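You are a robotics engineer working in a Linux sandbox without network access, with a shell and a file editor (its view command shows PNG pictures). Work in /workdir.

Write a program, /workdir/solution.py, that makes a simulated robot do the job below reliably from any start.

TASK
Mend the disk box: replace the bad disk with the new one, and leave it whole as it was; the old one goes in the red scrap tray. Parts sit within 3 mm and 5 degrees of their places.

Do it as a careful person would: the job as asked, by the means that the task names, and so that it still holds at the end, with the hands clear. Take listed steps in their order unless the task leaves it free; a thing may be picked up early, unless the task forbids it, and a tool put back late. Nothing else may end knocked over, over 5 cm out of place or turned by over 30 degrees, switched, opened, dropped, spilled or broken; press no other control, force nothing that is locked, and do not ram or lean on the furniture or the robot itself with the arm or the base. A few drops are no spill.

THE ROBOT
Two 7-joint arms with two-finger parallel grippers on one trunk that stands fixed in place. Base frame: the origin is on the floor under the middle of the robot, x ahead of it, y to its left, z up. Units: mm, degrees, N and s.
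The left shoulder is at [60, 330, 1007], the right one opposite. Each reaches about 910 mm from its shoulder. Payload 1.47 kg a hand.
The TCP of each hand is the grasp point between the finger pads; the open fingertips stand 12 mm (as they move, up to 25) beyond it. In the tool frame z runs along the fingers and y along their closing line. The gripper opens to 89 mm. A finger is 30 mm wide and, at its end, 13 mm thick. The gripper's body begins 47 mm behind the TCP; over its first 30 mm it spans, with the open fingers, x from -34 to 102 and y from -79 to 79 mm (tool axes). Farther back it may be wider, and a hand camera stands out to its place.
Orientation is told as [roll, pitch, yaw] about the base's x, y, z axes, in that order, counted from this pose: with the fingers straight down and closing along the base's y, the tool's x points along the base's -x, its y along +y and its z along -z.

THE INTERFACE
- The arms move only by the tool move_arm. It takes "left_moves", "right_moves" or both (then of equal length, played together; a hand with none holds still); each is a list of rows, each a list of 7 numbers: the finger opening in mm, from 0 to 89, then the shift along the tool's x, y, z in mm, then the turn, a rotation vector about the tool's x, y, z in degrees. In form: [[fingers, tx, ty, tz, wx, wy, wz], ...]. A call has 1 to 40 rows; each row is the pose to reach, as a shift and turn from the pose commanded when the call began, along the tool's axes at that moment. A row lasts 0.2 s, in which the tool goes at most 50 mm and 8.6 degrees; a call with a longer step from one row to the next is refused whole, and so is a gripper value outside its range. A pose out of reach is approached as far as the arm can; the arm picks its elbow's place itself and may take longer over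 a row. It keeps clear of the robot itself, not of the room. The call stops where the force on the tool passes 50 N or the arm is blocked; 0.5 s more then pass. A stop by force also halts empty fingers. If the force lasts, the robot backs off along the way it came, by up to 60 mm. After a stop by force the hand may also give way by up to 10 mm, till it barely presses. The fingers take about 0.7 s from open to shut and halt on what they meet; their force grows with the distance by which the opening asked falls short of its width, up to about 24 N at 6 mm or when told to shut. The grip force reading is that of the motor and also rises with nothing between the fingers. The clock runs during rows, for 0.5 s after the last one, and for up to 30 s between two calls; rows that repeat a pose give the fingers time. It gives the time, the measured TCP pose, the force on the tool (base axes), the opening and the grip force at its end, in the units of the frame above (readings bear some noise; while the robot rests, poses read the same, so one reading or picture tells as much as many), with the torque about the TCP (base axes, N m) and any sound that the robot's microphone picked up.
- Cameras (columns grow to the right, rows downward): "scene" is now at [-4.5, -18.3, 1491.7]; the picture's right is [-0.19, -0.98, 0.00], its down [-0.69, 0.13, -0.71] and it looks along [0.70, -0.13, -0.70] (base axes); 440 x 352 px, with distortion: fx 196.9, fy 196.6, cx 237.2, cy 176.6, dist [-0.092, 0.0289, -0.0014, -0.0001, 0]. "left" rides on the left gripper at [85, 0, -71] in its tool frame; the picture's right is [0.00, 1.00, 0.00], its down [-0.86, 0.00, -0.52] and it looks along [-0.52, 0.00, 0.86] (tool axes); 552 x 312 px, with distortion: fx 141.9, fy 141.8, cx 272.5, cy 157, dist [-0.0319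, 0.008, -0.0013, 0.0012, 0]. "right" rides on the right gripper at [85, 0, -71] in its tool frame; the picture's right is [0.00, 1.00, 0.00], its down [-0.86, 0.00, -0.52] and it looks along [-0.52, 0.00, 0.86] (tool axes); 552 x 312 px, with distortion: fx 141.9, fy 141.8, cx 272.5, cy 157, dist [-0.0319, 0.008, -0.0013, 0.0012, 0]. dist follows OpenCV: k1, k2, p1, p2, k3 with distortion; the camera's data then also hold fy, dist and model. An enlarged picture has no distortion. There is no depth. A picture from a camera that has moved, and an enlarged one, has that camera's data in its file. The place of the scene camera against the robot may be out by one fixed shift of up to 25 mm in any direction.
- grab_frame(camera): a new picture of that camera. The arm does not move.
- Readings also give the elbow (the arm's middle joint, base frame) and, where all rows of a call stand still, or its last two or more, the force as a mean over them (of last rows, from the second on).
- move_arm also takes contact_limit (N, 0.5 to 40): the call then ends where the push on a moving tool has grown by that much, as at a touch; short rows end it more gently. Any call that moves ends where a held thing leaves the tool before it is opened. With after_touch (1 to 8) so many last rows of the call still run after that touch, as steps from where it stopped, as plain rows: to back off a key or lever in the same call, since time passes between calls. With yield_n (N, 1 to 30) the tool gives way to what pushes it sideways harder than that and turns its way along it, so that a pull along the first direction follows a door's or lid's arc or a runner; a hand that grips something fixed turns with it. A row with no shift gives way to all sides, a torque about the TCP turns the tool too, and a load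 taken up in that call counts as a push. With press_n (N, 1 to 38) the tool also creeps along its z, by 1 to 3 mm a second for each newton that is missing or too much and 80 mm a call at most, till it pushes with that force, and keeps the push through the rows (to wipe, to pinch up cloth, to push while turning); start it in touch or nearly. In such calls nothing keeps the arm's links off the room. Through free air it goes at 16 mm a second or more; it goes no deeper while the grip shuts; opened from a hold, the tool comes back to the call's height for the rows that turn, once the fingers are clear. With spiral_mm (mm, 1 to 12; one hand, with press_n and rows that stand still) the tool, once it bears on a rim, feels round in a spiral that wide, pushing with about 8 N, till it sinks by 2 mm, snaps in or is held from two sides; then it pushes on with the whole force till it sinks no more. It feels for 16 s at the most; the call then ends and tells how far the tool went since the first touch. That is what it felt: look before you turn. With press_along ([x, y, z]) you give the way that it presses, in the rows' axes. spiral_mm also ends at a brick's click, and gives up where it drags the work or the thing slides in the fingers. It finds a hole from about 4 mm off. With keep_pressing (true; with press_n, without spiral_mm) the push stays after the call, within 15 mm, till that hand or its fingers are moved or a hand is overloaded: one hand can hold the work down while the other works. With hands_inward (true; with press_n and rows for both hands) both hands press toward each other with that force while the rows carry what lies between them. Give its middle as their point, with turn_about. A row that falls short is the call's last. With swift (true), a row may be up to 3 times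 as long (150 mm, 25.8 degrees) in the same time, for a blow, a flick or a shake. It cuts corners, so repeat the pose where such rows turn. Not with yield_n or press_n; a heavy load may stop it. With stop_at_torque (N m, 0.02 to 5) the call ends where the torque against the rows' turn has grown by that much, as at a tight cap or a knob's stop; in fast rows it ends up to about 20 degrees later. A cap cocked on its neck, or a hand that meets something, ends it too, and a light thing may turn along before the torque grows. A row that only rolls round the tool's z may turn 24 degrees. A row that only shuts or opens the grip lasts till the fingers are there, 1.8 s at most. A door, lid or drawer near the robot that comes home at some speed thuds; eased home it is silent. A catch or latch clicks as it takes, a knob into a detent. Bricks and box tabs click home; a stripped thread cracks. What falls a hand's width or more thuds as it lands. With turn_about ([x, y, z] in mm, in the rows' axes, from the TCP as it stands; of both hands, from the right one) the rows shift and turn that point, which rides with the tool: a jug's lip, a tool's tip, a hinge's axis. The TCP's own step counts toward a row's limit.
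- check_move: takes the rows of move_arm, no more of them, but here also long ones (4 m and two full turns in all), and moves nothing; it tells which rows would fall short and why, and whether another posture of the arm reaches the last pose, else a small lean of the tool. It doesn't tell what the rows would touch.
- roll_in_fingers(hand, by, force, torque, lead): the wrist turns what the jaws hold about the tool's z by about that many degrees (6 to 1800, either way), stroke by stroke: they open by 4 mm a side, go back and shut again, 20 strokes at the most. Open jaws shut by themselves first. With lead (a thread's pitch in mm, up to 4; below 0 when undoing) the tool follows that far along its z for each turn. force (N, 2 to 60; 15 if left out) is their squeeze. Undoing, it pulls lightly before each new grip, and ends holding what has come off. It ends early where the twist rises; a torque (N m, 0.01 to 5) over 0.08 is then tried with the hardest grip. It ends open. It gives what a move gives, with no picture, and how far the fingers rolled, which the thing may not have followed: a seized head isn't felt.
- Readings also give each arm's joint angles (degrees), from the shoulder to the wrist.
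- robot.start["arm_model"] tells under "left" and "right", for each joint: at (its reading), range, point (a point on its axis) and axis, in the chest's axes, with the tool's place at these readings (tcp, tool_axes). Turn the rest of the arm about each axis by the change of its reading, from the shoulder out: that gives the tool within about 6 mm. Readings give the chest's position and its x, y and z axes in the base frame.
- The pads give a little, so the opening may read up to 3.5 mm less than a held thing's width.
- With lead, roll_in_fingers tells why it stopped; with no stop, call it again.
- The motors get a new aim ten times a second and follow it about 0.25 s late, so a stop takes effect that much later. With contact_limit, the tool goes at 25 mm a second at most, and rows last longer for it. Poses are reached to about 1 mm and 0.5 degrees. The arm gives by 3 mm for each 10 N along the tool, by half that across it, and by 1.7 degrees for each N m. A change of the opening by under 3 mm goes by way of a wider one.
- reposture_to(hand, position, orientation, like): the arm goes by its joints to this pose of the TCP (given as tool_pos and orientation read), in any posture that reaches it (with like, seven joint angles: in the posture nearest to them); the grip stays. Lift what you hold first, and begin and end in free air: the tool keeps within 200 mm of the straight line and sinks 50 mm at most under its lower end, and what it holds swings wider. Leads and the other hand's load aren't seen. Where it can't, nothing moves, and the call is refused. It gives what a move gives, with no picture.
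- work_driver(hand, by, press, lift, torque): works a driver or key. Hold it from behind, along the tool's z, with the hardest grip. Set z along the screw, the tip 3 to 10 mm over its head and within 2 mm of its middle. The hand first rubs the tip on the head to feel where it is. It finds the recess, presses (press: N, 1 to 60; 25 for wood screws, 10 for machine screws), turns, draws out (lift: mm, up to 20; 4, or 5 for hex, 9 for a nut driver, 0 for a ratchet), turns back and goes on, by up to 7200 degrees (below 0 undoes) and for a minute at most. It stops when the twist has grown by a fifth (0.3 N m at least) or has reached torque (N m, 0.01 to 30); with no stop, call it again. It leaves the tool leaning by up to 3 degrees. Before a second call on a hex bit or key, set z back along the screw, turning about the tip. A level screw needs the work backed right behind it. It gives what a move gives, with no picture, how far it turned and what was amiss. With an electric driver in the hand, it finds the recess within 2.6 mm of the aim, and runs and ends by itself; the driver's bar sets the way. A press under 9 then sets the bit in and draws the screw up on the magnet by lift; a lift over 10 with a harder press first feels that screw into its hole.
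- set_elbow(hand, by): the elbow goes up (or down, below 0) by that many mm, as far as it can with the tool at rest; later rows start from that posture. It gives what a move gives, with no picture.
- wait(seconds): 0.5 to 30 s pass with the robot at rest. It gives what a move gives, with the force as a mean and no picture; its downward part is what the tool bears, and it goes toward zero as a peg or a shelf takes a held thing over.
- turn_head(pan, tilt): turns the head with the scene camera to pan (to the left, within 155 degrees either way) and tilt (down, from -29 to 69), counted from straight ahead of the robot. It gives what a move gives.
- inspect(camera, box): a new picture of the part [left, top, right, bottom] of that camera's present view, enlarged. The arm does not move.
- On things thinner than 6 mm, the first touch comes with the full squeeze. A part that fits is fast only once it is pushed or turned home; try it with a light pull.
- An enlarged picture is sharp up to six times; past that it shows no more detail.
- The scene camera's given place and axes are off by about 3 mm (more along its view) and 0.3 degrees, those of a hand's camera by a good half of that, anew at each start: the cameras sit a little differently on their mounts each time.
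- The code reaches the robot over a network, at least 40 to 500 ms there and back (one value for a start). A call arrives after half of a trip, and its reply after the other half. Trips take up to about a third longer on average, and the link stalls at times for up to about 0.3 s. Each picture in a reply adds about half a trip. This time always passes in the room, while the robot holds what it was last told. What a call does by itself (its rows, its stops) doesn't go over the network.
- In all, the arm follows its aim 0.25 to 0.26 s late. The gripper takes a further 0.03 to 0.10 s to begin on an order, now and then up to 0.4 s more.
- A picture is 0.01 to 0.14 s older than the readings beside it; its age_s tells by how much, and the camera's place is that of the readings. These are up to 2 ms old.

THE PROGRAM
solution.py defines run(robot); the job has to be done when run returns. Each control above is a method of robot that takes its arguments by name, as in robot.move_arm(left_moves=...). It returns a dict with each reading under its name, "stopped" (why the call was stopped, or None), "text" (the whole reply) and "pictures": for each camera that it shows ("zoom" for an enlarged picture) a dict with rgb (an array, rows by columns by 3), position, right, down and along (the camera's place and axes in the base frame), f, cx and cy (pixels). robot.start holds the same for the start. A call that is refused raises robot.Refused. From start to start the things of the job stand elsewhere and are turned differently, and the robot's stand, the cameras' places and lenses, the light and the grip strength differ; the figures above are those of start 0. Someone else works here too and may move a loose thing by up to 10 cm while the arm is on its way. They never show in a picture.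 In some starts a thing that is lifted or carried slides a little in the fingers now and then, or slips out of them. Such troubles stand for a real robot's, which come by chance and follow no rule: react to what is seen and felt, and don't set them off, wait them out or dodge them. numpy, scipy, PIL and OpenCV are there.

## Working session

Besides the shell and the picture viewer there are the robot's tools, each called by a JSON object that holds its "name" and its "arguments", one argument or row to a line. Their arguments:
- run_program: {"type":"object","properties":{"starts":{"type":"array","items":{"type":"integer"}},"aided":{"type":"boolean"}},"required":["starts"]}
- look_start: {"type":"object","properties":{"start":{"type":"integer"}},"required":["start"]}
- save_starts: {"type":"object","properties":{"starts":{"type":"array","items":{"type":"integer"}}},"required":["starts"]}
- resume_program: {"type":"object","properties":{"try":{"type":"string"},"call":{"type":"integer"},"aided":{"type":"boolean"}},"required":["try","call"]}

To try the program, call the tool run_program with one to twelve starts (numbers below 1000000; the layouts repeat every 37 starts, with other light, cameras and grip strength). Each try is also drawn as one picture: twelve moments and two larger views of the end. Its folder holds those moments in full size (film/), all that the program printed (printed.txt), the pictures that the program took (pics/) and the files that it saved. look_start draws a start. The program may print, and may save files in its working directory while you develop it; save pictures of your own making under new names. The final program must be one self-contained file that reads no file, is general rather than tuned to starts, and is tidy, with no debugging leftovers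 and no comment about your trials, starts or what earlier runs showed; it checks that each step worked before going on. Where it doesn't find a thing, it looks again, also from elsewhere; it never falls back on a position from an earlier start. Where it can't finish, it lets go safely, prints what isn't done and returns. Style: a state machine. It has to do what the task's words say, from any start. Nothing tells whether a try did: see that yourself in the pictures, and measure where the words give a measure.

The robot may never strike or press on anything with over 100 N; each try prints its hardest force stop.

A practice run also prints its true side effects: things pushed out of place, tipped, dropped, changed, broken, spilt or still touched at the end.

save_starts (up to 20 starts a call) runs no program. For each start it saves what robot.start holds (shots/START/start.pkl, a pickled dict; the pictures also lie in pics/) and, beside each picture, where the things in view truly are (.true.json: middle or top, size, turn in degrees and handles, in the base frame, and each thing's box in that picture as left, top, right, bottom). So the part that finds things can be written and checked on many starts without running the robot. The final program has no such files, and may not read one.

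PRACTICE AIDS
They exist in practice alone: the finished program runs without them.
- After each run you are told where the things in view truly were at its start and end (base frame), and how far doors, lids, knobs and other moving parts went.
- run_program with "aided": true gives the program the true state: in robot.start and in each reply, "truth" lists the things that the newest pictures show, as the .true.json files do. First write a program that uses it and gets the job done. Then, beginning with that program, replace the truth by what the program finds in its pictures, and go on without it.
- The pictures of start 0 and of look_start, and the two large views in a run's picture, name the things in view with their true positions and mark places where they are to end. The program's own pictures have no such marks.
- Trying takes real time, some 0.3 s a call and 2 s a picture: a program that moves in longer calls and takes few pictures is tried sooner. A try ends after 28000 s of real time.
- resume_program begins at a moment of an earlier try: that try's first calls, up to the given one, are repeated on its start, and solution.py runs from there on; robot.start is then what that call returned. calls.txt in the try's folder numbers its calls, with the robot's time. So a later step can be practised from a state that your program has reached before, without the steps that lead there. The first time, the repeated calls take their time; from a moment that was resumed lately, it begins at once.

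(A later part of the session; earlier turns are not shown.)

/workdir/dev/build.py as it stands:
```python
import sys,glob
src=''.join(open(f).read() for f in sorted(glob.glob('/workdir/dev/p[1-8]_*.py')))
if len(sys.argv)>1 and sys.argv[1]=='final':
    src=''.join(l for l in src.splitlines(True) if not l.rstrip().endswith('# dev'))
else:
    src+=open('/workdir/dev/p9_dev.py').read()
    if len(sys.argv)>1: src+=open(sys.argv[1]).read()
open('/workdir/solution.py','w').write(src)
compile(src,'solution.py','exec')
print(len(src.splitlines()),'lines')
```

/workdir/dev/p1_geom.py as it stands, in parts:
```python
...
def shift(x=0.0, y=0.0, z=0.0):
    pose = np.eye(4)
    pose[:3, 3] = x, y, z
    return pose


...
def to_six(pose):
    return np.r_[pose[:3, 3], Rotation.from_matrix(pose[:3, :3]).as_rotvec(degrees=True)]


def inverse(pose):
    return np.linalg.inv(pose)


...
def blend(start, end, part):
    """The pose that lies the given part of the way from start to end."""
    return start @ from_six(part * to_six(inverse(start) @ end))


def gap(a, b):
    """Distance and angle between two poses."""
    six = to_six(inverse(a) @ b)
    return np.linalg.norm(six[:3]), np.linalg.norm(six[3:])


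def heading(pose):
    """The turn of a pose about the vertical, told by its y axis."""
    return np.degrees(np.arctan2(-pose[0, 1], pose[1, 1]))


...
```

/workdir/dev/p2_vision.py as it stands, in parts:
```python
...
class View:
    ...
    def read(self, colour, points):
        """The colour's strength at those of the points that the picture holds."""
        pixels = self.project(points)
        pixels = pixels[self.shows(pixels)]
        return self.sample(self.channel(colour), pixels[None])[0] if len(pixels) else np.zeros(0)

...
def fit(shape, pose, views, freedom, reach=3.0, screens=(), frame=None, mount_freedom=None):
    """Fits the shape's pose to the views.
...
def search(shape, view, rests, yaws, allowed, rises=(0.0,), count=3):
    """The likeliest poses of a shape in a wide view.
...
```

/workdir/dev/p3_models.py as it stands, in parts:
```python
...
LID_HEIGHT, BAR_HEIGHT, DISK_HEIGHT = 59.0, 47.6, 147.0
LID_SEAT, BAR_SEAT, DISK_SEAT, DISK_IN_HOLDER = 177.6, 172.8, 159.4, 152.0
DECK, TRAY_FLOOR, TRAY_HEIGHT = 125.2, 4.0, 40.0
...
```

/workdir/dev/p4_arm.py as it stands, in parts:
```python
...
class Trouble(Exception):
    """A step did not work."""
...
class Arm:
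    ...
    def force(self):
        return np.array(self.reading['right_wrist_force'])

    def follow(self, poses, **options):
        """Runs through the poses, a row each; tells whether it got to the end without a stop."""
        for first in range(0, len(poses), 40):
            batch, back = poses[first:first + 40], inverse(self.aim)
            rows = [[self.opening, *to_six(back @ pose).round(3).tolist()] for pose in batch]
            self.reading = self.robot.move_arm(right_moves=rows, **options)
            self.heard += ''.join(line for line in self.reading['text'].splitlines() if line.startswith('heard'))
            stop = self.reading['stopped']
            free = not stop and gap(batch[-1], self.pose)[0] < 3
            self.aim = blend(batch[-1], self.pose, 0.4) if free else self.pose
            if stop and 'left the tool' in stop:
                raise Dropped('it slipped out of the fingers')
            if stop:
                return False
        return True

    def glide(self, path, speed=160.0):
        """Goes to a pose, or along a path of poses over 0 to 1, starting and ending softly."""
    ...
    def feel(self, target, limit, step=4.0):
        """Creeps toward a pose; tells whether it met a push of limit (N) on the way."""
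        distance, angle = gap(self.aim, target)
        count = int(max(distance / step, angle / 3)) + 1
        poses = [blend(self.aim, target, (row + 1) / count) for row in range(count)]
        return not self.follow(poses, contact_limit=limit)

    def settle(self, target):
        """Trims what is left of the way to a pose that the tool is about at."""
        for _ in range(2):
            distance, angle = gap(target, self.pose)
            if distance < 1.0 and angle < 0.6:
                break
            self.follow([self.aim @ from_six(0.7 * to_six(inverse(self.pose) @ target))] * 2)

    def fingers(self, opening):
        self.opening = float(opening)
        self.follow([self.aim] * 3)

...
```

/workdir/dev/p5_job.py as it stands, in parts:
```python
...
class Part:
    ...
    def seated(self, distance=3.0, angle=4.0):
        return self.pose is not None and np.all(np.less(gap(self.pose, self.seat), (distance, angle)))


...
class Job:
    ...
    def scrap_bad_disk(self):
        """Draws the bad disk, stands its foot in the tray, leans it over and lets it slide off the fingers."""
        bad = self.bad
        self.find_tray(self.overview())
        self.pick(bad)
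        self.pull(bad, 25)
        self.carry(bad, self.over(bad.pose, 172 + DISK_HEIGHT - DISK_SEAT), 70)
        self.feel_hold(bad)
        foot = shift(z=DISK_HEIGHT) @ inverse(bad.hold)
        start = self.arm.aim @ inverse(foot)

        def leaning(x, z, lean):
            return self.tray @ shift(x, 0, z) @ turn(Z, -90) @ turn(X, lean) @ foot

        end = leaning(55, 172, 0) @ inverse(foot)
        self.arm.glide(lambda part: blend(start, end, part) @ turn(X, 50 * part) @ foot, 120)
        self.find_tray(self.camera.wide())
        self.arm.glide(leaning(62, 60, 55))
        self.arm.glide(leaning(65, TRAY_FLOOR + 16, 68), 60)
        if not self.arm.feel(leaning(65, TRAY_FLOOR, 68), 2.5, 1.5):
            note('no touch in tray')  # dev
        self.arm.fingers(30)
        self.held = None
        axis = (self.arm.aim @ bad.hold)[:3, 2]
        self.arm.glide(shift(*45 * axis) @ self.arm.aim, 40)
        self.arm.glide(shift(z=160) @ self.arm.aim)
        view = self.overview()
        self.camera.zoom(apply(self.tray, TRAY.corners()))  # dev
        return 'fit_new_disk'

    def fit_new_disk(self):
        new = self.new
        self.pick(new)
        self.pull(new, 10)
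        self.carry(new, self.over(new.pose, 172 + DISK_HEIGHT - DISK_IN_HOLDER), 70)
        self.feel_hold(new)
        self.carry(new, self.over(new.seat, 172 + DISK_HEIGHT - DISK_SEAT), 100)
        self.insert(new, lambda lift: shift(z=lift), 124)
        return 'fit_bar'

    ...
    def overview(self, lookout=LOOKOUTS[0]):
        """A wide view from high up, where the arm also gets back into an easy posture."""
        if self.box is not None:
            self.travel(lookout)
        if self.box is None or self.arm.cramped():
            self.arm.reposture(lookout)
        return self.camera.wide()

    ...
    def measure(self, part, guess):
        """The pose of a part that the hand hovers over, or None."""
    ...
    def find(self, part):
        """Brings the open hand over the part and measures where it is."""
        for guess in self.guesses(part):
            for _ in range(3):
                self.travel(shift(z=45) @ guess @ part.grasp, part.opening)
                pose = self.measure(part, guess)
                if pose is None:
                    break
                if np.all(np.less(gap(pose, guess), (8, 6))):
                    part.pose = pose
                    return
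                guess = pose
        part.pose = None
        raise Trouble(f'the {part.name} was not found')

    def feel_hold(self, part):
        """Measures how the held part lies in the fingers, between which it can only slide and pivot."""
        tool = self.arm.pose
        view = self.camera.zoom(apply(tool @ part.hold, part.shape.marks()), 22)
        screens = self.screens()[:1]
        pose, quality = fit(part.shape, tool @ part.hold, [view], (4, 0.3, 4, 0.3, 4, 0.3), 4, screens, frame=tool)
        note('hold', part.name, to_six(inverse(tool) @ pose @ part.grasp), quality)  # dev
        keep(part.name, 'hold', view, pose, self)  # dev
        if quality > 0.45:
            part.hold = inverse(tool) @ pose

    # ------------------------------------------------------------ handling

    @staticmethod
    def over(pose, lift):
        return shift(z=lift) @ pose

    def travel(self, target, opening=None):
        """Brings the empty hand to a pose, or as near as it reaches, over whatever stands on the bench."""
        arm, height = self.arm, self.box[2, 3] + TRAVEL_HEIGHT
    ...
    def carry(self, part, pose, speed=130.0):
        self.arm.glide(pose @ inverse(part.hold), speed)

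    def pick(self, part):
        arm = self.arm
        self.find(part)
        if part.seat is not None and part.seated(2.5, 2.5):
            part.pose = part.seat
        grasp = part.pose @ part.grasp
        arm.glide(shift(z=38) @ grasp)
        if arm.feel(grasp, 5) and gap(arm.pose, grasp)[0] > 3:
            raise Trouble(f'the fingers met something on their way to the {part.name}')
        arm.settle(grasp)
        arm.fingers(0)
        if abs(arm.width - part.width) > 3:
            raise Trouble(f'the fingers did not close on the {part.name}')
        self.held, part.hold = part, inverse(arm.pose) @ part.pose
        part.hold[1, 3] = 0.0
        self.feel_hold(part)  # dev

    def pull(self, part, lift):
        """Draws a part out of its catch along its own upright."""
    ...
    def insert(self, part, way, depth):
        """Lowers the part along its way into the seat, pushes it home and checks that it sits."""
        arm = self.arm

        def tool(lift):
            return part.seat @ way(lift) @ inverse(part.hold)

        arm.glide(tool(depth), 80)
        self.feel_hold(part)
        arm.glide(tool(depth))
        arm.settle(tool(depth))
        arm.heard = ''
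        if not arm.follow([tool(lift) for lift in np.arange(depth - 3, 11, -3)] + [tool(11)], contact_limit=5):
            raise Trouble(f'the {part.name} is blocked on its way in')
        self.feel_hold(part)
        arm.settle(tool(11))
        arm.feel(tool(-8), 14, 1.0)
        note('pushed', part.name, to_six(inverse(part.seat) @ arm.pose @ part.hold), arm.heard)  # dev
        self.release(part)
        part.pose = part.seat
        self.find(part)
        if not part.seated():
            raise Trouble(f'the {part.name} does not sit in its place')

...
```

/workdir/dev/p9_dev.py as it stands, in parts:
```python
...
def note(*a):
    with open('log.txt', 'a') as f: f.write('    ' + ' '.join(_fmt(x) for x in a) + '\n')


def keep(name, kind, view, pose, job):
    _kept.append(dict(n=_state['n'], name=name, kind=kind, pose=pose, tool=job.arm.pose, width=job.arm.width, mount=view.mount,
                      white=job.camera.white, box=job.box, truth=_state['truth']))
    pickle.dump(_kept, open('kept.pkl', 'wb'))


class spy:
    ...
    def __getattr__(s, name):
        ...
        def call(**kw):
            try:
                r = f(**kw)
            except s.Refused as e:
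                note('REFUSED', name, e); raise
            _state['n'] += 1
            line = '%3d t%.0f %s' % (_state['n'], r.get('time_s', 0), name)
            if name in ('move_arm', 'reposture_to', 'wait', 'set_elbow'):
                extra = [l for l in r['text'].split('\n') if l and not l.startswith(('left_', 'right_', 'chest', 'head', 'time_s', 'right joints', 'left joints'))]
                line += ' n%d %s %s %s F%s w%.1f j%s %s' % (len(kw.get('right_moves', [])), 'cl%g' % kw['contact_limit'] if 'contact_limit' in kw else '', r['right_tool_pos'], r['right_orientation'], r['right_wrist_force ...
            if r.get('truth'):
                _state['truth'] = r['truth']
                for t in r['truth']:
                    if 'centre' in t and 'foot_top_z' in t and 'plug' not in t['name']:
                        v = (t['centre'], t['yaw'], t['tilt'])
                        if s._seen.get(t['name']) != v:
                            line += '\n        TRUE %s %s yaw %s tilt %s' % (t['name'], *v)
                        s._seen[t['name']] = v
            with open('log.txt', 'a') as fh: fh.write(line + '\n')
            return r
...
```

```bash
cd /workdir/dev; python3 - <<'E'
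s=open('p5_job.py').read()
a=s.index("        self.arm.glide(leaning(62, 60, 55))"); b=s.index("        view = self.overview()\n        self.camera.zoom")
s=s[:a]+'''        self.arm.glide(leaning(72, 60, 55))
        self.arm.glide(leaning(74, TRAY_FLOOR + 16, 55), 60)
        if not self.arm.feel(leaning(74, TRAY_FLOOR, 55), 2.5, 1.5):
            note('no touch in tray')  # dev
        self.held = None
        for opening in (35, 55, 72, 89):
            self.arm.fingers(opening)
        axis = (self.arm.aim @ bad.hold)[:3, 2]
        self.arm.glide(shift(*30 * axis) @ self.arm.aim, 40)
        self.arm.glide(shift(z=140) @ self.arm.aim)
'''+s[b:]
a=s.index("        pose, quality = fit(part.shape, tool @ part.hold"); b=s.index("    # ------------------------------------------------------------ handling")
s=s[:a]+'''        same, slid = (fit(part.shape, tool @ part.hold @ shift(z=-drop), [view], freedom, reach, screens, frame=tool)
                      for drop, freedom, reach in ((0, (1, 0.3, 1, 0.3, 0.7, 0.3), 1.5), (4, (4, 0.3, 4, 0.3, 4, 0.3), 5)))
        pose, quality = slid if slid.quality > same.quality + 0.03 else same
        note('hold', part.name, to_six(inverse(tool) @ pose @ part.grasp), quality, same.quality, slid.quality)  # dev
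        keep(part.name, 'hold', view, pose, self)  # dev
        if quality > 0.45:
            part.hold = inverse(tool) @ pose

'''+s[b:]
a=s.index("    def pick(self, part):"); b=s.index("        arm.fingers(0)")
s=s[:a]+'''    def pick(self, part):
        arm = self.arm
        for _ in range(3):
            self.find(part)
            if part.seat is not None and part.seated(2.5, 2.5):
                part.pose = part.seat
            grasp = part.pose @ part.grasp
            arm.glide(shift(z=38) @ grasp)
            arm.feel(grasp, 5)
            if gap(arm.pose, grasp)[0] < 3.5:
                seen = self.measure(part, part.pose)
                if seen is not None and near(seen, part.pose, 4, 4):
                    break
            arm.glide(shift(z=45) @ grasp, 80)
        else:
            raise Trouble(f'the fingers could not be brought round the {part.name}')
        arm.settle(grasp)
'''+s[b:]
s=s.replace("""        arm.feel(tool(-8), 14, 1.0)
""","""        arm.feel(tool(-3), 8, 1.2)
        for _ in range(14):
            push = arm.force[2]
            if push > 26 or (push > 8 and 'snap' in arm.heard):
                break
            arm.follow([shift(z=-1.2) @ arm.aim] * 2, trust=1.0)
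""")
s=s.replace("np.all(np.less(gap(pose, guess), (8, 6)))","near(pose, guess, 8, 6)")
s=s.replace("np.all(np.less(gap(self.pose, self.seat), (distance, angle)))","near(self.pose, self.seat, distance, angle)")
s=s.replace("""        self.carry(new, self.over(new.pose, 172 + DISK_HEIGHT - DISK_IN_HOLDER), 70)
        self.feel_hold(new)
        self.carry(new, self.over(new.seat, 172 + DISK_HEIGHT - DISK_SEAT), 100)
""","""        self.carry(new, self.over(new.pose, 52), 70)
        self.feel_hold(new)
        height = 140 if (inverse(self.box) @ new.seat)[1, 3] < 0 else 172
        self.carry(new, self.box @ shift(25, -85, height + DISK_HEIGHT), 70)
        self.carry(new, self.over(new.seat, height + DISK_HEIGHT - DISK_SEAT), 100)
""")
open('p5_job.py','w').write(s)
s=open('p1_geom.py').read()
s=s.replace('''def heading(pose):''','''def near(a, b, distance, angle):
    return bool(np.all(np.less(gap(a, b), (distance, angle))))


def heading(pose):''')
open('p1_geom.py','w').write(s)
s=open('p4_arm.py').read()
s=s.replace('''    def follow(self, poses, **options):
        """Runs through the poses, a row each; tells whether it got to the end without a stop."""''','''    def follow(self, poses, trust=0.6, **options):
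        """Runs through the poses, a row each; tells whether it got to the end without a stop.

        trust is the weight of the last pose, against the measured one, in the new aim.
        """''')
s=s.replace('''            free = not stop and gap(batch[-1], self.pose)[0] < 3
            self.aim = blend(batch[-1], self.pose, 0.4) if free else self.pose
''','''            short = stop or 'out of reach' in self.reading['text']
            self.aim = self.pose if short else blend(self.pose, batch[-1], trust)
''')
open('p4_arm.py','w').write(s)
s=open('p9_dev.py').read()
s=s.replace("""            if r.get('truth'):""","""            else:
                line += ' '.join(l for l in r['text'].split('\\n') if l.startswith('heard'))
            if r.get('truth'):""")
open('p9_dev.py','w').write(s)
E
grep -n "out of reach" -r ../runs/*/printed.txt | head -3 | cut -c1-600; grep -h "force on the tool changed" ../runs/00[678]*/printed.txt | head -1 | cut -c100-900; python3 build.py
cat > sum.py <<'E'
import sys,glob,re
for d in sorted(glob.glob('/workdir/runs/%s_start*'%sys.argv[1]),key=lambda d:int(d.split('start')[1])):
    L=open(d+'/log.txt').read().splitlines()
    last={}; ev=[]; state=''
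    for i,l in enumerate(L):
        m=re.match(r'\s+TRUE (.*?) \[(.*)\] yaw (\S+) tilt (\S+)',l)
        if m: last[m[1]]=([float(x) for x in m[2].split(',')],float(m[3]),float(m[4]))
        if '== state' in l: state=l.split()[-1]
        if 'left the tool' in l:
            ev.append('SLIP %s call %s tcp %s -> %s'%(state,l.split()[0],re.search(r'\[.*?\]',l)[0],' ; '.join(x.strip()[5:] for x in L[i+1:i+4] if 'TRUE' in x and 'leaflet' not in x)))
        if 'hardest' in l and 'stopped' in l: ev.append('FORCE '+l[:20]+l[l.index('stops'):][:45])
        if 'pushed' in l and 'snap' not in l: ev.append('NOSNAP '+l.strip())
        if 'no touch' in l: ev.append('no touch')
    b=last['disk box'][0]
    rel=lambda n:[round(last[n][0][k]-(b[k] if k<2 else 0)) for k in range(3)]+[last[n][1],last[n][2]] if n in last else None
    print(d.split('/')[-1],'box',b[:2],'lid',rel('disk box lid'),'new',rel('new disk'),'bad',rel('bad disk'),'tray',rel('red scrap tray')[:2], '|', open(d+'/printed.txt').read().strip().splitlines()[-1][:40])
    for e in ev: print('      ',e)
E
```

```text
../runs/004_start0/printed.txt:2:go [ 800. -220. 1030.] -> [763.0, -220.2, 1062.4] [0.1, -12.8, -0.2] F [0.1, -0.3, -0.7] T [0.02, 0.0, 0.02] w 88.9 0.1 None t 4.6 ['right hand out of reach, approached as far as the arm can: row 2 (row 2: joint 1 at its end (1 is at the shoulder); short by 24.0 mm and 6.0 degrees)', "right joints allow a turn about the tool's z of: [330.0, -10.0]"]
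../runs/005_start0/printed.txt:33:go [ 740. -180.  980.] -> [727.1, -180.0, 985.8] [0.0, 0.1, -0.1] F [-0.6, -0.4, 0.1] T [-0.01, 0.03, -0.02] w 88.7 0.1 j [10, 58, 9, 25, -8, 96, -165] None t 41.1 ['right hand out of reach, approached as far as the arm can: row 3 (row 3: the arm is stretched; short by 14.0 mm and 0.0 degrees)']
../runs/007_start0/printed.txt:3:go [735. -22. 920.] -> [636.9, -22.3, 1058.0] [0.3, 0.2, -89.8] F [0.2, -0.6, -4.8] T [0.02, 0.01, 0.01] w 19.7 23.7 j [33, 53, -25, 22, 21, 105, -66] None t 102.4 ['right hand out of reach, approached as far as the arm can: row 1 (row 1: the arm is stretched; short by 35.0 mm and 0.0 degrees)']
, 0.02, 0.0] w 22.0 24.4 j [17, 15, 2, 128, 0, 36, -69] stopped in row 7 (right hand): the force on the tool changed by as much as was asked; the commanded pose now lies on the row's line, as far along as the tool got t 67.1 ["stopped in row 7 (right hand): the force on the tool changed by as much as was asked; the commanded pose now lies on the row's line, as far along as the tool got"]
1028 lines
```

{"name": "run_program", "arguments": {
  "starts": [37,38,39,40,41,42,43,44,45,46,47,48],
  "aided": true
}}

```text
start 37: the program ran to its end; ended at 360 s after 188 calls; force stops 0; side effects: none; picture: runs/014_start37/film.png
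truly, at the start (base frame, mm): new disk middle [725.0, -315.0, 818.0], turned -90.0 degrees; disk box lid middle [675.0, -180.0, 897.0], turned -90.0 degrees; scrap tray top [665.0, -22.0, 744.0], turned -90.0 degrees; green lead middle [625.0, 108.0, 743.0]; yellow lead middle [625.0, 200.0, 743.0]
truly, at the end (base frame, mm): new disk middle [675.0, -204.0, 826.0], turned -90.0 degrees; disk box lid middle [675.0, -180.0, 897.0], turned -90.0 degrees; bad disk middle [662.0, -21.0, 754.0], turned 5.0 degrees; scrap tray top [665.0, -22.0, 744.0], turned -90.0 degrees; disk box middle [675.0, -180.0, 806.0], turned -90.0 degrees
The disk box is mended.

start 38: the program ran to its end; ended at 346 s after 170 calls; force stops 0; side effects: none; picture: runs/014_start38/film.png
truly, at the start (base frame, mm): new disk middle [775.0, -365.0, 818.0], turned -90.0 degrees; disk box lid middle [725.0, -230.0, 897.0], turned -90.0 degrees; scrap tray top [715.0, -72.0, 744.0], turned -90.0 degrees
truly, at the end (base frame, mm): disk box lid middle [725.0, -230.0, 897.0], turned -90.0 degrees; bad disk middle [717.0, -70.0, 754.0], turned 6.0 degrees; scrap tray top [715.0, -72.0, 744.0], turned -90.0 degrees; disk box middle [725.0, -230.0, 806.0], turned -90.0 degrees
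The disk box is mended.

start 39: the program ran to its end; ended at 430 s after 194 calls; force stops 0; side effects: none; picture: runs/014_start39/film.png
truly, at the start (base frame, mm): new disk middle [725.0, -365.0, 818.0], turned -90.0 degrees; disk box lid middle [675.0, -230.0, 897.0], turned -90.0 degrees; scrap tray top [665.0, -72.0, 744.0], turned -90.0 degrees; green lead middle [625.0, 58.0, 743.0]; yellow lead middle [625.0, 150.0, 743.0]; red scrap tray middle [665.0, -72.0, 760.0], turned -90.0 degrees; disk box middle [675.0, -230.0, 806.0], turned -90.0 degrees; purple lead middle [625.0, 244.0, 743.0]; green plug middle [747.0, 38.0, 747.0], turned -90.0 degrees; green plug middle [748.0, 78.0, 747.0], turned -90.0 degrees
truly, at the end (base frame, mm): new disk middle [675.0, -254.0, 826.0], turned -90.0 degrees; disk box lid middle [675.0, -230.0, 897.0], turned -90.0 degrees; bad disk middle [665.0, -72.0, 754.0], turned 7.0 degrees; scrap tray top [665.0, -72.0, 744.0], turned -90.0 degrees; disk box middle [675.0, -230.0, 806.0], turned -90.0 degrees
scrap_bad_disk: it slipped out of the fingers
scrap_bad_disk: it slipped out of the fingers
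The disk box is mended.

start 40: the program ran to its end; ended at 286 s after 168 calls; force stops 0; side effects: none; picture: runs/014_start40/film.png
truly, at the start (base frame, mm): new disk middle [725.0, -315.0, 818.0], turned -90.0 degrees; disk box lid middle [675.0, -180.0, 897.0], turned -90.0 degrees; scrap tray top [665.0, -22.0, 744.0], turned -90.0 degrees; green lead middle [625.0, 108.0, 743.0]; red scrap tray middle [665.0, -22.0, 760.0], turned -90.0 degrees; yellow lead middle [625.0, 200.0, 743.0]
truly, at the end (base frame, mm): new disk middle [675.0, -204.0, 826.0], turned -90.0 degrees; disk box lid middle [675.0, -180.0, 897.0], turned -90.0 degrees; bad disk middle [662.0, -21.0, 754.0], turned 6.0 degrees; scrap tray top [665.0, -22.0, 744.0], turned -90.0 degrees; disk box middle [675.0, -180.0, 806.0], turned -90.0 degrees
The disk box is mended.

start 41: the program ran to its end; ended at 296 s after 168 calls; force stops 0; side effects: none; picture: runs/014_start41/film.png
truly, at the start (base frame, mm): new disk middle [725.0, -315.0, 818.0], turned -90.0 degrees; disk box lid middle [675.0, -180.0, 897.0], turned -90.0 degrees; scrap tray top [665.0, -22.0, 744.0], turned -90.0 degrees; disk box middle [675.0, -180.0, 806.0], turned -90.0 degrees
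truly, at the end (base frame, mm): new disk middle [675.0, -204.0, 826.0], turned -90.0 degrees; disk box lid middle [675.0, -180.0, 897.0], turned -90.0 degrees; bad disk middle [663.0, -21.0, 754.0], turned 6.0 degrees; scrap tray top [665.0, -22.0, 744.0], turned -90.0 degrees; disk box middle [675.0, -180.0, 806.0], turned -90.0 degrees
The disk box is mended.

start 42: the program ran to its end; ended at 352 s after 181 calls; force stops 0; side effects: none; picture: runs/014_start42/film.png
truly, at the start (base frame, mm): new disk middle [725.0, -365.0, 818.0], turned -90.0 degrees; disk box lid middle [675.0, -230.0, 897.0], turned -90.0 degrees; scrap tray top [665.0, -72.0, 744.0], turned -90.0 degrees; green lead middle [625.0, 58.0, 743.0]; yellow lead middle [625.0, 150.0, 743.0]; purple lead middle [625.0, 244.0, 743.0]
truly, at the end (base frame, mm): new disk middle [675.0, -254.0, 826.0], turned -90.0 degrees; disk box lid middle [675.0, -230.0, 897.0], turned -90.0 degrees; bad disk middle [662.0, -70.0, 754.0], turned 5.0 degrees; scrap tray top [665.0, -72.0, 744.0], turned -90.0 degrees; disk box middle [675.0, -230.0, 806.0], turned -90.0 degrees; red scrap tray middle [665.0, -72.0, 760.0], turned -90.0 degrees
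The disk box is mended.

start 43: the program ran to its end; ended at 292 s after 167 calls; force stops 0; side effects: none; picture: runs/014_start43/film.png
truly, at the start (base frame, mm): new disk middle [725.0, -315.0, 818.0], turned -90.0 degrees; disk box lid middle [675.0, -180.0, 897.0], turned -90.0 degrees; scrap tray top [665.0, -22.0, 744.0], turned -90.0 degrees
truly, at the end (base frame, mm): new disk middle [675.0, -204.0, 826.0], turned -90.0 degrees; disk box lid middle [675.0, -180.0, 897.0], turned -90.0 degrees; bad disk middle [665.0, -20.0, 754.0], turned 6.0 degrees; scrap tray top [665.0, -22.0, 744.0], turned -90.0 degrees; disk box middle [675.0, -180.0, 806.0], turned -90.0 degrees
The disk box is mended.

start 44: the program ran to its end; ended at 305 s after 166 calls; force stops 0; side effects: none; picture: runs/014_start44/film.png
truly, at the start (base frame, mm): new disk middle [725.0, -315.0, 818.0], turned -90.0 degrees; disk box lid middle [675.0, -180.0, 897.0], turned -90.0 degrees; scrap tray top [665.0, -22.0, 744.0], turned -90.0 degrees; disk box middle [675.0, -180.0, 806.0], turned -90.0 degrees
truly, at the end (base frame, mm): new disk middle [675.0, -204.0, 826.0], turned -90.0 degrees; disk box lid middle [675.0, -180.0, 897.0], turned -90.0 degrees; bad disk middle [666.0, -20.0, 754.0], turned 6.0 degrees; scrap tray top [665.0, -22.0, 744.0], turned -90.0 degrees; disk box middle [675.0, -180.0, 806.0], turned -90.0 degrees
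The disk box is mended.

start 45: the program ran to its end; ended at 326 s after 177 calls; force stops 0; side effects: none; picture: runs/014_start45/film.png
truly, at the start (base frame, mm): new disk middle [725.0, -315.0, 818.0], turned -90.0 degrees; disk box lid middle [675.0, -180.0, 897.0], turned -90.0 degrees; scrap tray top [665.0, -22.0, 744.0], turned -90.0 degrees; disk box middle [675.0, -180.0, 806.0], turned -90.0 degrees
truly, at the end (base frame, mm): new disk middle [675.0, -204.0, 826.0], turned -90.0 degrees; disk box lid middle [675.0, -180.0, 897.0], turned -90.0 degrees; bad disk middle [665.0, -21.0, 754.0], turned 6.0 degrees; scrap tray top [665.0, -22.0, 744.0], turned -90.0 degrees; disk box middle [675.0, -180.0, 806.0], turned -90.0 degrees
The disk box is mended.

start 46: the program ran to its end; ended at 341 s after 171 calls; force stops 0; side effects: none; picture: runs/014_start46/film.png
truly, at the start (base frame, mm): new disk middle [725.0, -365.0, 818.0], turned -90.0 degrees; disk box lid middle [675.0, -230.0, 897.0], turned -90.0 degrees; scrap tray top [665.0, -72.0, 744.0], turned -90.0 degrees; green lead middle [625.0, 58.0, 743.0]; red scrap tray middle [665.0, -72.0, 760.0], turned -90.0 degrees; yellow lead middle [625.0, 150.0, 743.0]; disk box middle [675.0, -230.0, 806.0], turned -90.0 degrees
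truly, at the end (base frame, mm): new disk middle [675.0, -254.0, 826.0], turned -90.0 degrees; disk box lid middle [675.0, -230.0, 897.0], turned -90.0 degrees; bad disk middle [662.0, -72.0, 754.0], turned 7.0 degrees; scrap tray top [665.0, -72.0, 744.0], turned -90.0 degrees; disk box middle [675.0, -230.0, 806.0], turned -90.0 degrees
The disk box is mended.

start 47: the program ran to its end; ended at 300 s after 171 calls; force stops 0; side effects: none; picture: runs/014_start47/film.png
truly, at the start (base frame, mm): new disk middle [725.0, -415.0, 818.0], turned -90.0 degrees; disk box lid middle [675.0, -280.0, 897.0], turned -90.0 degrees; scrap tray top [665.0, -122.0, 744.0], turned -90.0 degrees; disk box middle [675.0, -280.0, 806.0], turned -90.0 degrees
truly, at the end (base frame, mm): new disk middle [675.0, -304.0, 826.0], turned -90.0 degrees; disk box lid middle [675.0, -280.0, 897.0], turned -90.0 degrees; bad disk middle [664.0, -119.0, 754.0], turned 4.0 degrees; scrap tray top [665.0, -122.0, 744.0], turned -90.0 degrees; disk box middle [675.0, -280.0, 806.0], turned -90.0 degrees; red scrap tray middle [665.0, -122.0, 760.0], turned -90.0 degrees
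The disk box is mended.

start 48: the program ran to its end; ended at 322 s after 178 calls; force stops 0; side effects: none; picture: runs/014_start48/film.png
truly, at the start (base frame, mm): new disk middle [725.0, -365.0, 818.0], turned -90.0 degrees; disk box lid middle [675.0, -230.0, 897.0], turned -90.0 degrees; scrap tray top [665.0, -72.0, 744.0], turned -90.0 degrees; green lead middle [625.0, 58.0, 743.0]; yellow lead middle [625.0, 150.0, 743.0]
truly, at the end (base frame, mm): new disk middle [675.0, -254.0, 826.0], turned -90.0 degrees; disk box lid middle [675.0, -230.0, 897.0], turned -90.0 degrees; bad disk middle [665.0, -71.0, 754.0], turned 6.0 degrees; scrap tray top [665.0, -72.0, 744.0], turned -90.0 degrees; disk box middle [675.0, -230.0, 806.0], turned -90.0 degrees
take_off_lid: it slipped out of the fingers
The disk box is mended.
```

```bash
cd /workdir; python3 dev/sum.py 014; for s in 37 42 45 48 39; do echo "--- $s"; grep -B3 -A1 "search [lc]" runs/014_start$s/log.txt | grep search | cut -c1-200; grep -B2 -A3 -E "measure.* 0\.[0-4][0-9]$" runs/014_start$s/log.txt | sed 's/j\[[^]]*\]//' | cut -c1-150 | head -14; done
```

```text
014_start37 box [675.0, -180.0] lid [0, 0, 897, -90.0, 0.0] new [0, -24, 826, -90.0, 0.0] bad [-13, 159, 754, 5.0, 90.0] tray [-10, 158] | The disk box is mended.
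014_start38 box [725.0, -230.0] lid [0, 0, 897, -90.0, 0.0] new [0, -24, 826, -90.0, 0.0] bad [-8, 160, 754, 6.0, 90.0] tray [-10, 158] | The disk box is mended.
014_start39 box [675.0, -230.0] lid [0, 0, 897, -90.0, 0.0] new [0, -24, 826, -90.0, 0.0] bad [-10, 158, 754, 7.0, 90.0] tray [-10, 158] | The disk box is mended.
       SLIP scrap_bad_disk call 62 tcp [671.8, -254.3, 975.7] -> bad disk [675.0, -254.0, 825.0] yaw -90.0 tilt 0
       SLIP scrap_bad_disk call 76 tcp [671.2, -253.2, 1041.2] -> bad disk [675.0, -255.0, 827.0] yaw -90.0 tilt 0
014_start40 box [675.0, -180.0] lid [0, 0, 897, -90.0, 0.0] new [0, -24, 826, -90.0, 0.0] bad [-13, 159, 754, 6.0, 90.0] tray [-10, 158] | The disk box is mended.
014_start41 box [675.0, -180.0] lid [0, 0, 897, -90.0, 0.0] new [0, -24, 826, -90.0, 0.0] bad [-12, 159, 754, 6.0, 90.0] tray [-10, 158] | The disk box is mended.
014_start42 box [675.0, -230.0] lid [0, 0, 897, -90.0, 0.0] new [0, -24, 826, -90.0, 0.0] bad [-13, 160, 754, 5.0, 90.0] tray [-10, 158] | The disk box is mended.
014_start43 box [675.0, -180.0] lid [0, 0, 897, -90.0, 0.0] new [0, -24, 826, -90.0, 0.0] bad [-10, 160, 754, 6.0, 90.0] tray [-10, 158] | The disk box is mended.
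014_start44 box [675.0, -180.0] lid [0, 0, 897, -90.0, 0.0] new [0, -24, 826, -90.0, 0.0] bad [-9, 160, 754, 6.0, 90.0] tray [-10, 158] | The disk box is mended.
014_start45 box [675.0, -180.0] lid [0, 0, 897, -90.0, 0.0] new [0, -24, 826, -90.0, 0.0] bad [-10, 159, 754, 6.0, 90.0] tray [-10, 158] | The disk box is mended.
014_start46 box [675.0, -230.0] lid [0, 0, 897, -90.0, 0.0] new [0, -24, 826, -90.0, 0.0] bad [-13, 158, 754, 7.0, 90.0] tray [-10, 158] | The disk box is mended.
014_start47 box [675.0, -280.0] lid [0, 0, 897, -90.0, 0.0] new [0, -24, 826, -90.0, 0.0] bad [-11, 161, 754, 4.0, 90.0] tray [-10, 158] | The disk box is mended.
014_start48 box [675.0, -230.0] lid [0, 0, 897, -90.0, 0.0] new [0, -24, 826, -90.0, 0.0] bad [-10, 159, 754, 6.0, 90.0] tray [-10, 158] | The disk box is mended.
       SLIP take_off_lid call 20 tcp [674.7, -230.9, 960.4] -> 
--- 37
    search lid (([-105.6 -210.7   59.     0.     0.    -0. ], 0.51), ([-106.  -210.3   59.     0.     0.    -0. ], 0.51), ([-55.5 187.6  59.    0.    0.  -88. ], 0.25))
        TRUE disk box lid [572.0, -392.0, 778.0] yaw -89.0 tilt 0
148 t0 inspect
    measure lid [-103.3 -159.6   56.2   -2.2   -1.9    1.3] 0.24 [-103.7 -159.6   59.     0.     0.     3. ] 0.15
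149 t287 move_arm n7  [565.3, -330.4, 868.7] [0.0, 0.0, -89.9] F[-1.0, 0.0, 1.0] w50.0  
150 t288 move_arm n3  [565.4, -330.2, 870.1] [0.0, -0.1, -90.4] F[0.2, 0.1, -0.4] w50.0  
151 t0 inspect
    measure lid [-103.6 -158.7   64.5    0.3    4.     0. ] 0.22 [-103.2 -158.7   59.     0.     0.    -0.2] 0.13
152 t291 move_arm n8  [564.6, -330.2, 975.2] [0.0, 0.0, -90.4] F[0.1, 0.7, 0.5] w50.0  
153 t296 move_arm n21  [538.6, -241.2, 1150.3] [0.4, -15.0, -0.1] F[1.1, 0.5, -0.2] w50.0  
154 t0 grab_frame
--- 42
    search lid (([-106.8 -212.    59.     0.     0.    -0. ], 0.57), ([-106.3 -212.4   59.     0.     0.    -0. ], 0.56), ([-51.6 198.6  59.   -0.   -0.  -92. ], 0.24))
        TRUE disk box lid [569.0, -443.0, 778.0] yaw -91.0 tilt 0
143 t0 inspect
    measure lid [-105.6 -157.9   58.6    0.8   -0.7   -0.6] 0.17 [-104.7 -156.5   59.     0.     0.    -0.5] 0.13
144 t281 move_arm n7  [570.8, -380.7, 869.7] [-0.2, -0.1, -90.5] F[0.8, -0.2, 0.0] w50.0  
145 t282 move_arm n3  [570.6, -380.7, 869.4] [0.3, -0.2, -90.5] F[-0.1, 0.1, 0.1] w50.0  
146 t0 inspect
    measure lid [-105.8 -159.4   61.3   -0.2    0.7    0.1] 0.20 [-106.3 -159.5   59.     0.     0.     1.5] 0.14
147 t286 move_arm n8  [570.3, -380.7, 975.1] [0.3, -0.2, -90.5] F[0.4, 0.9, 0.1] w50.0  
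148 t290 move_arm n21  [539.5, -240.2, 1150.3] [0.3, -15.0, 0.0] F[1.0, 0.5, -0.3] w50.0  
149 t0 grab_frame
--- 45
--- 48
--- 39
```

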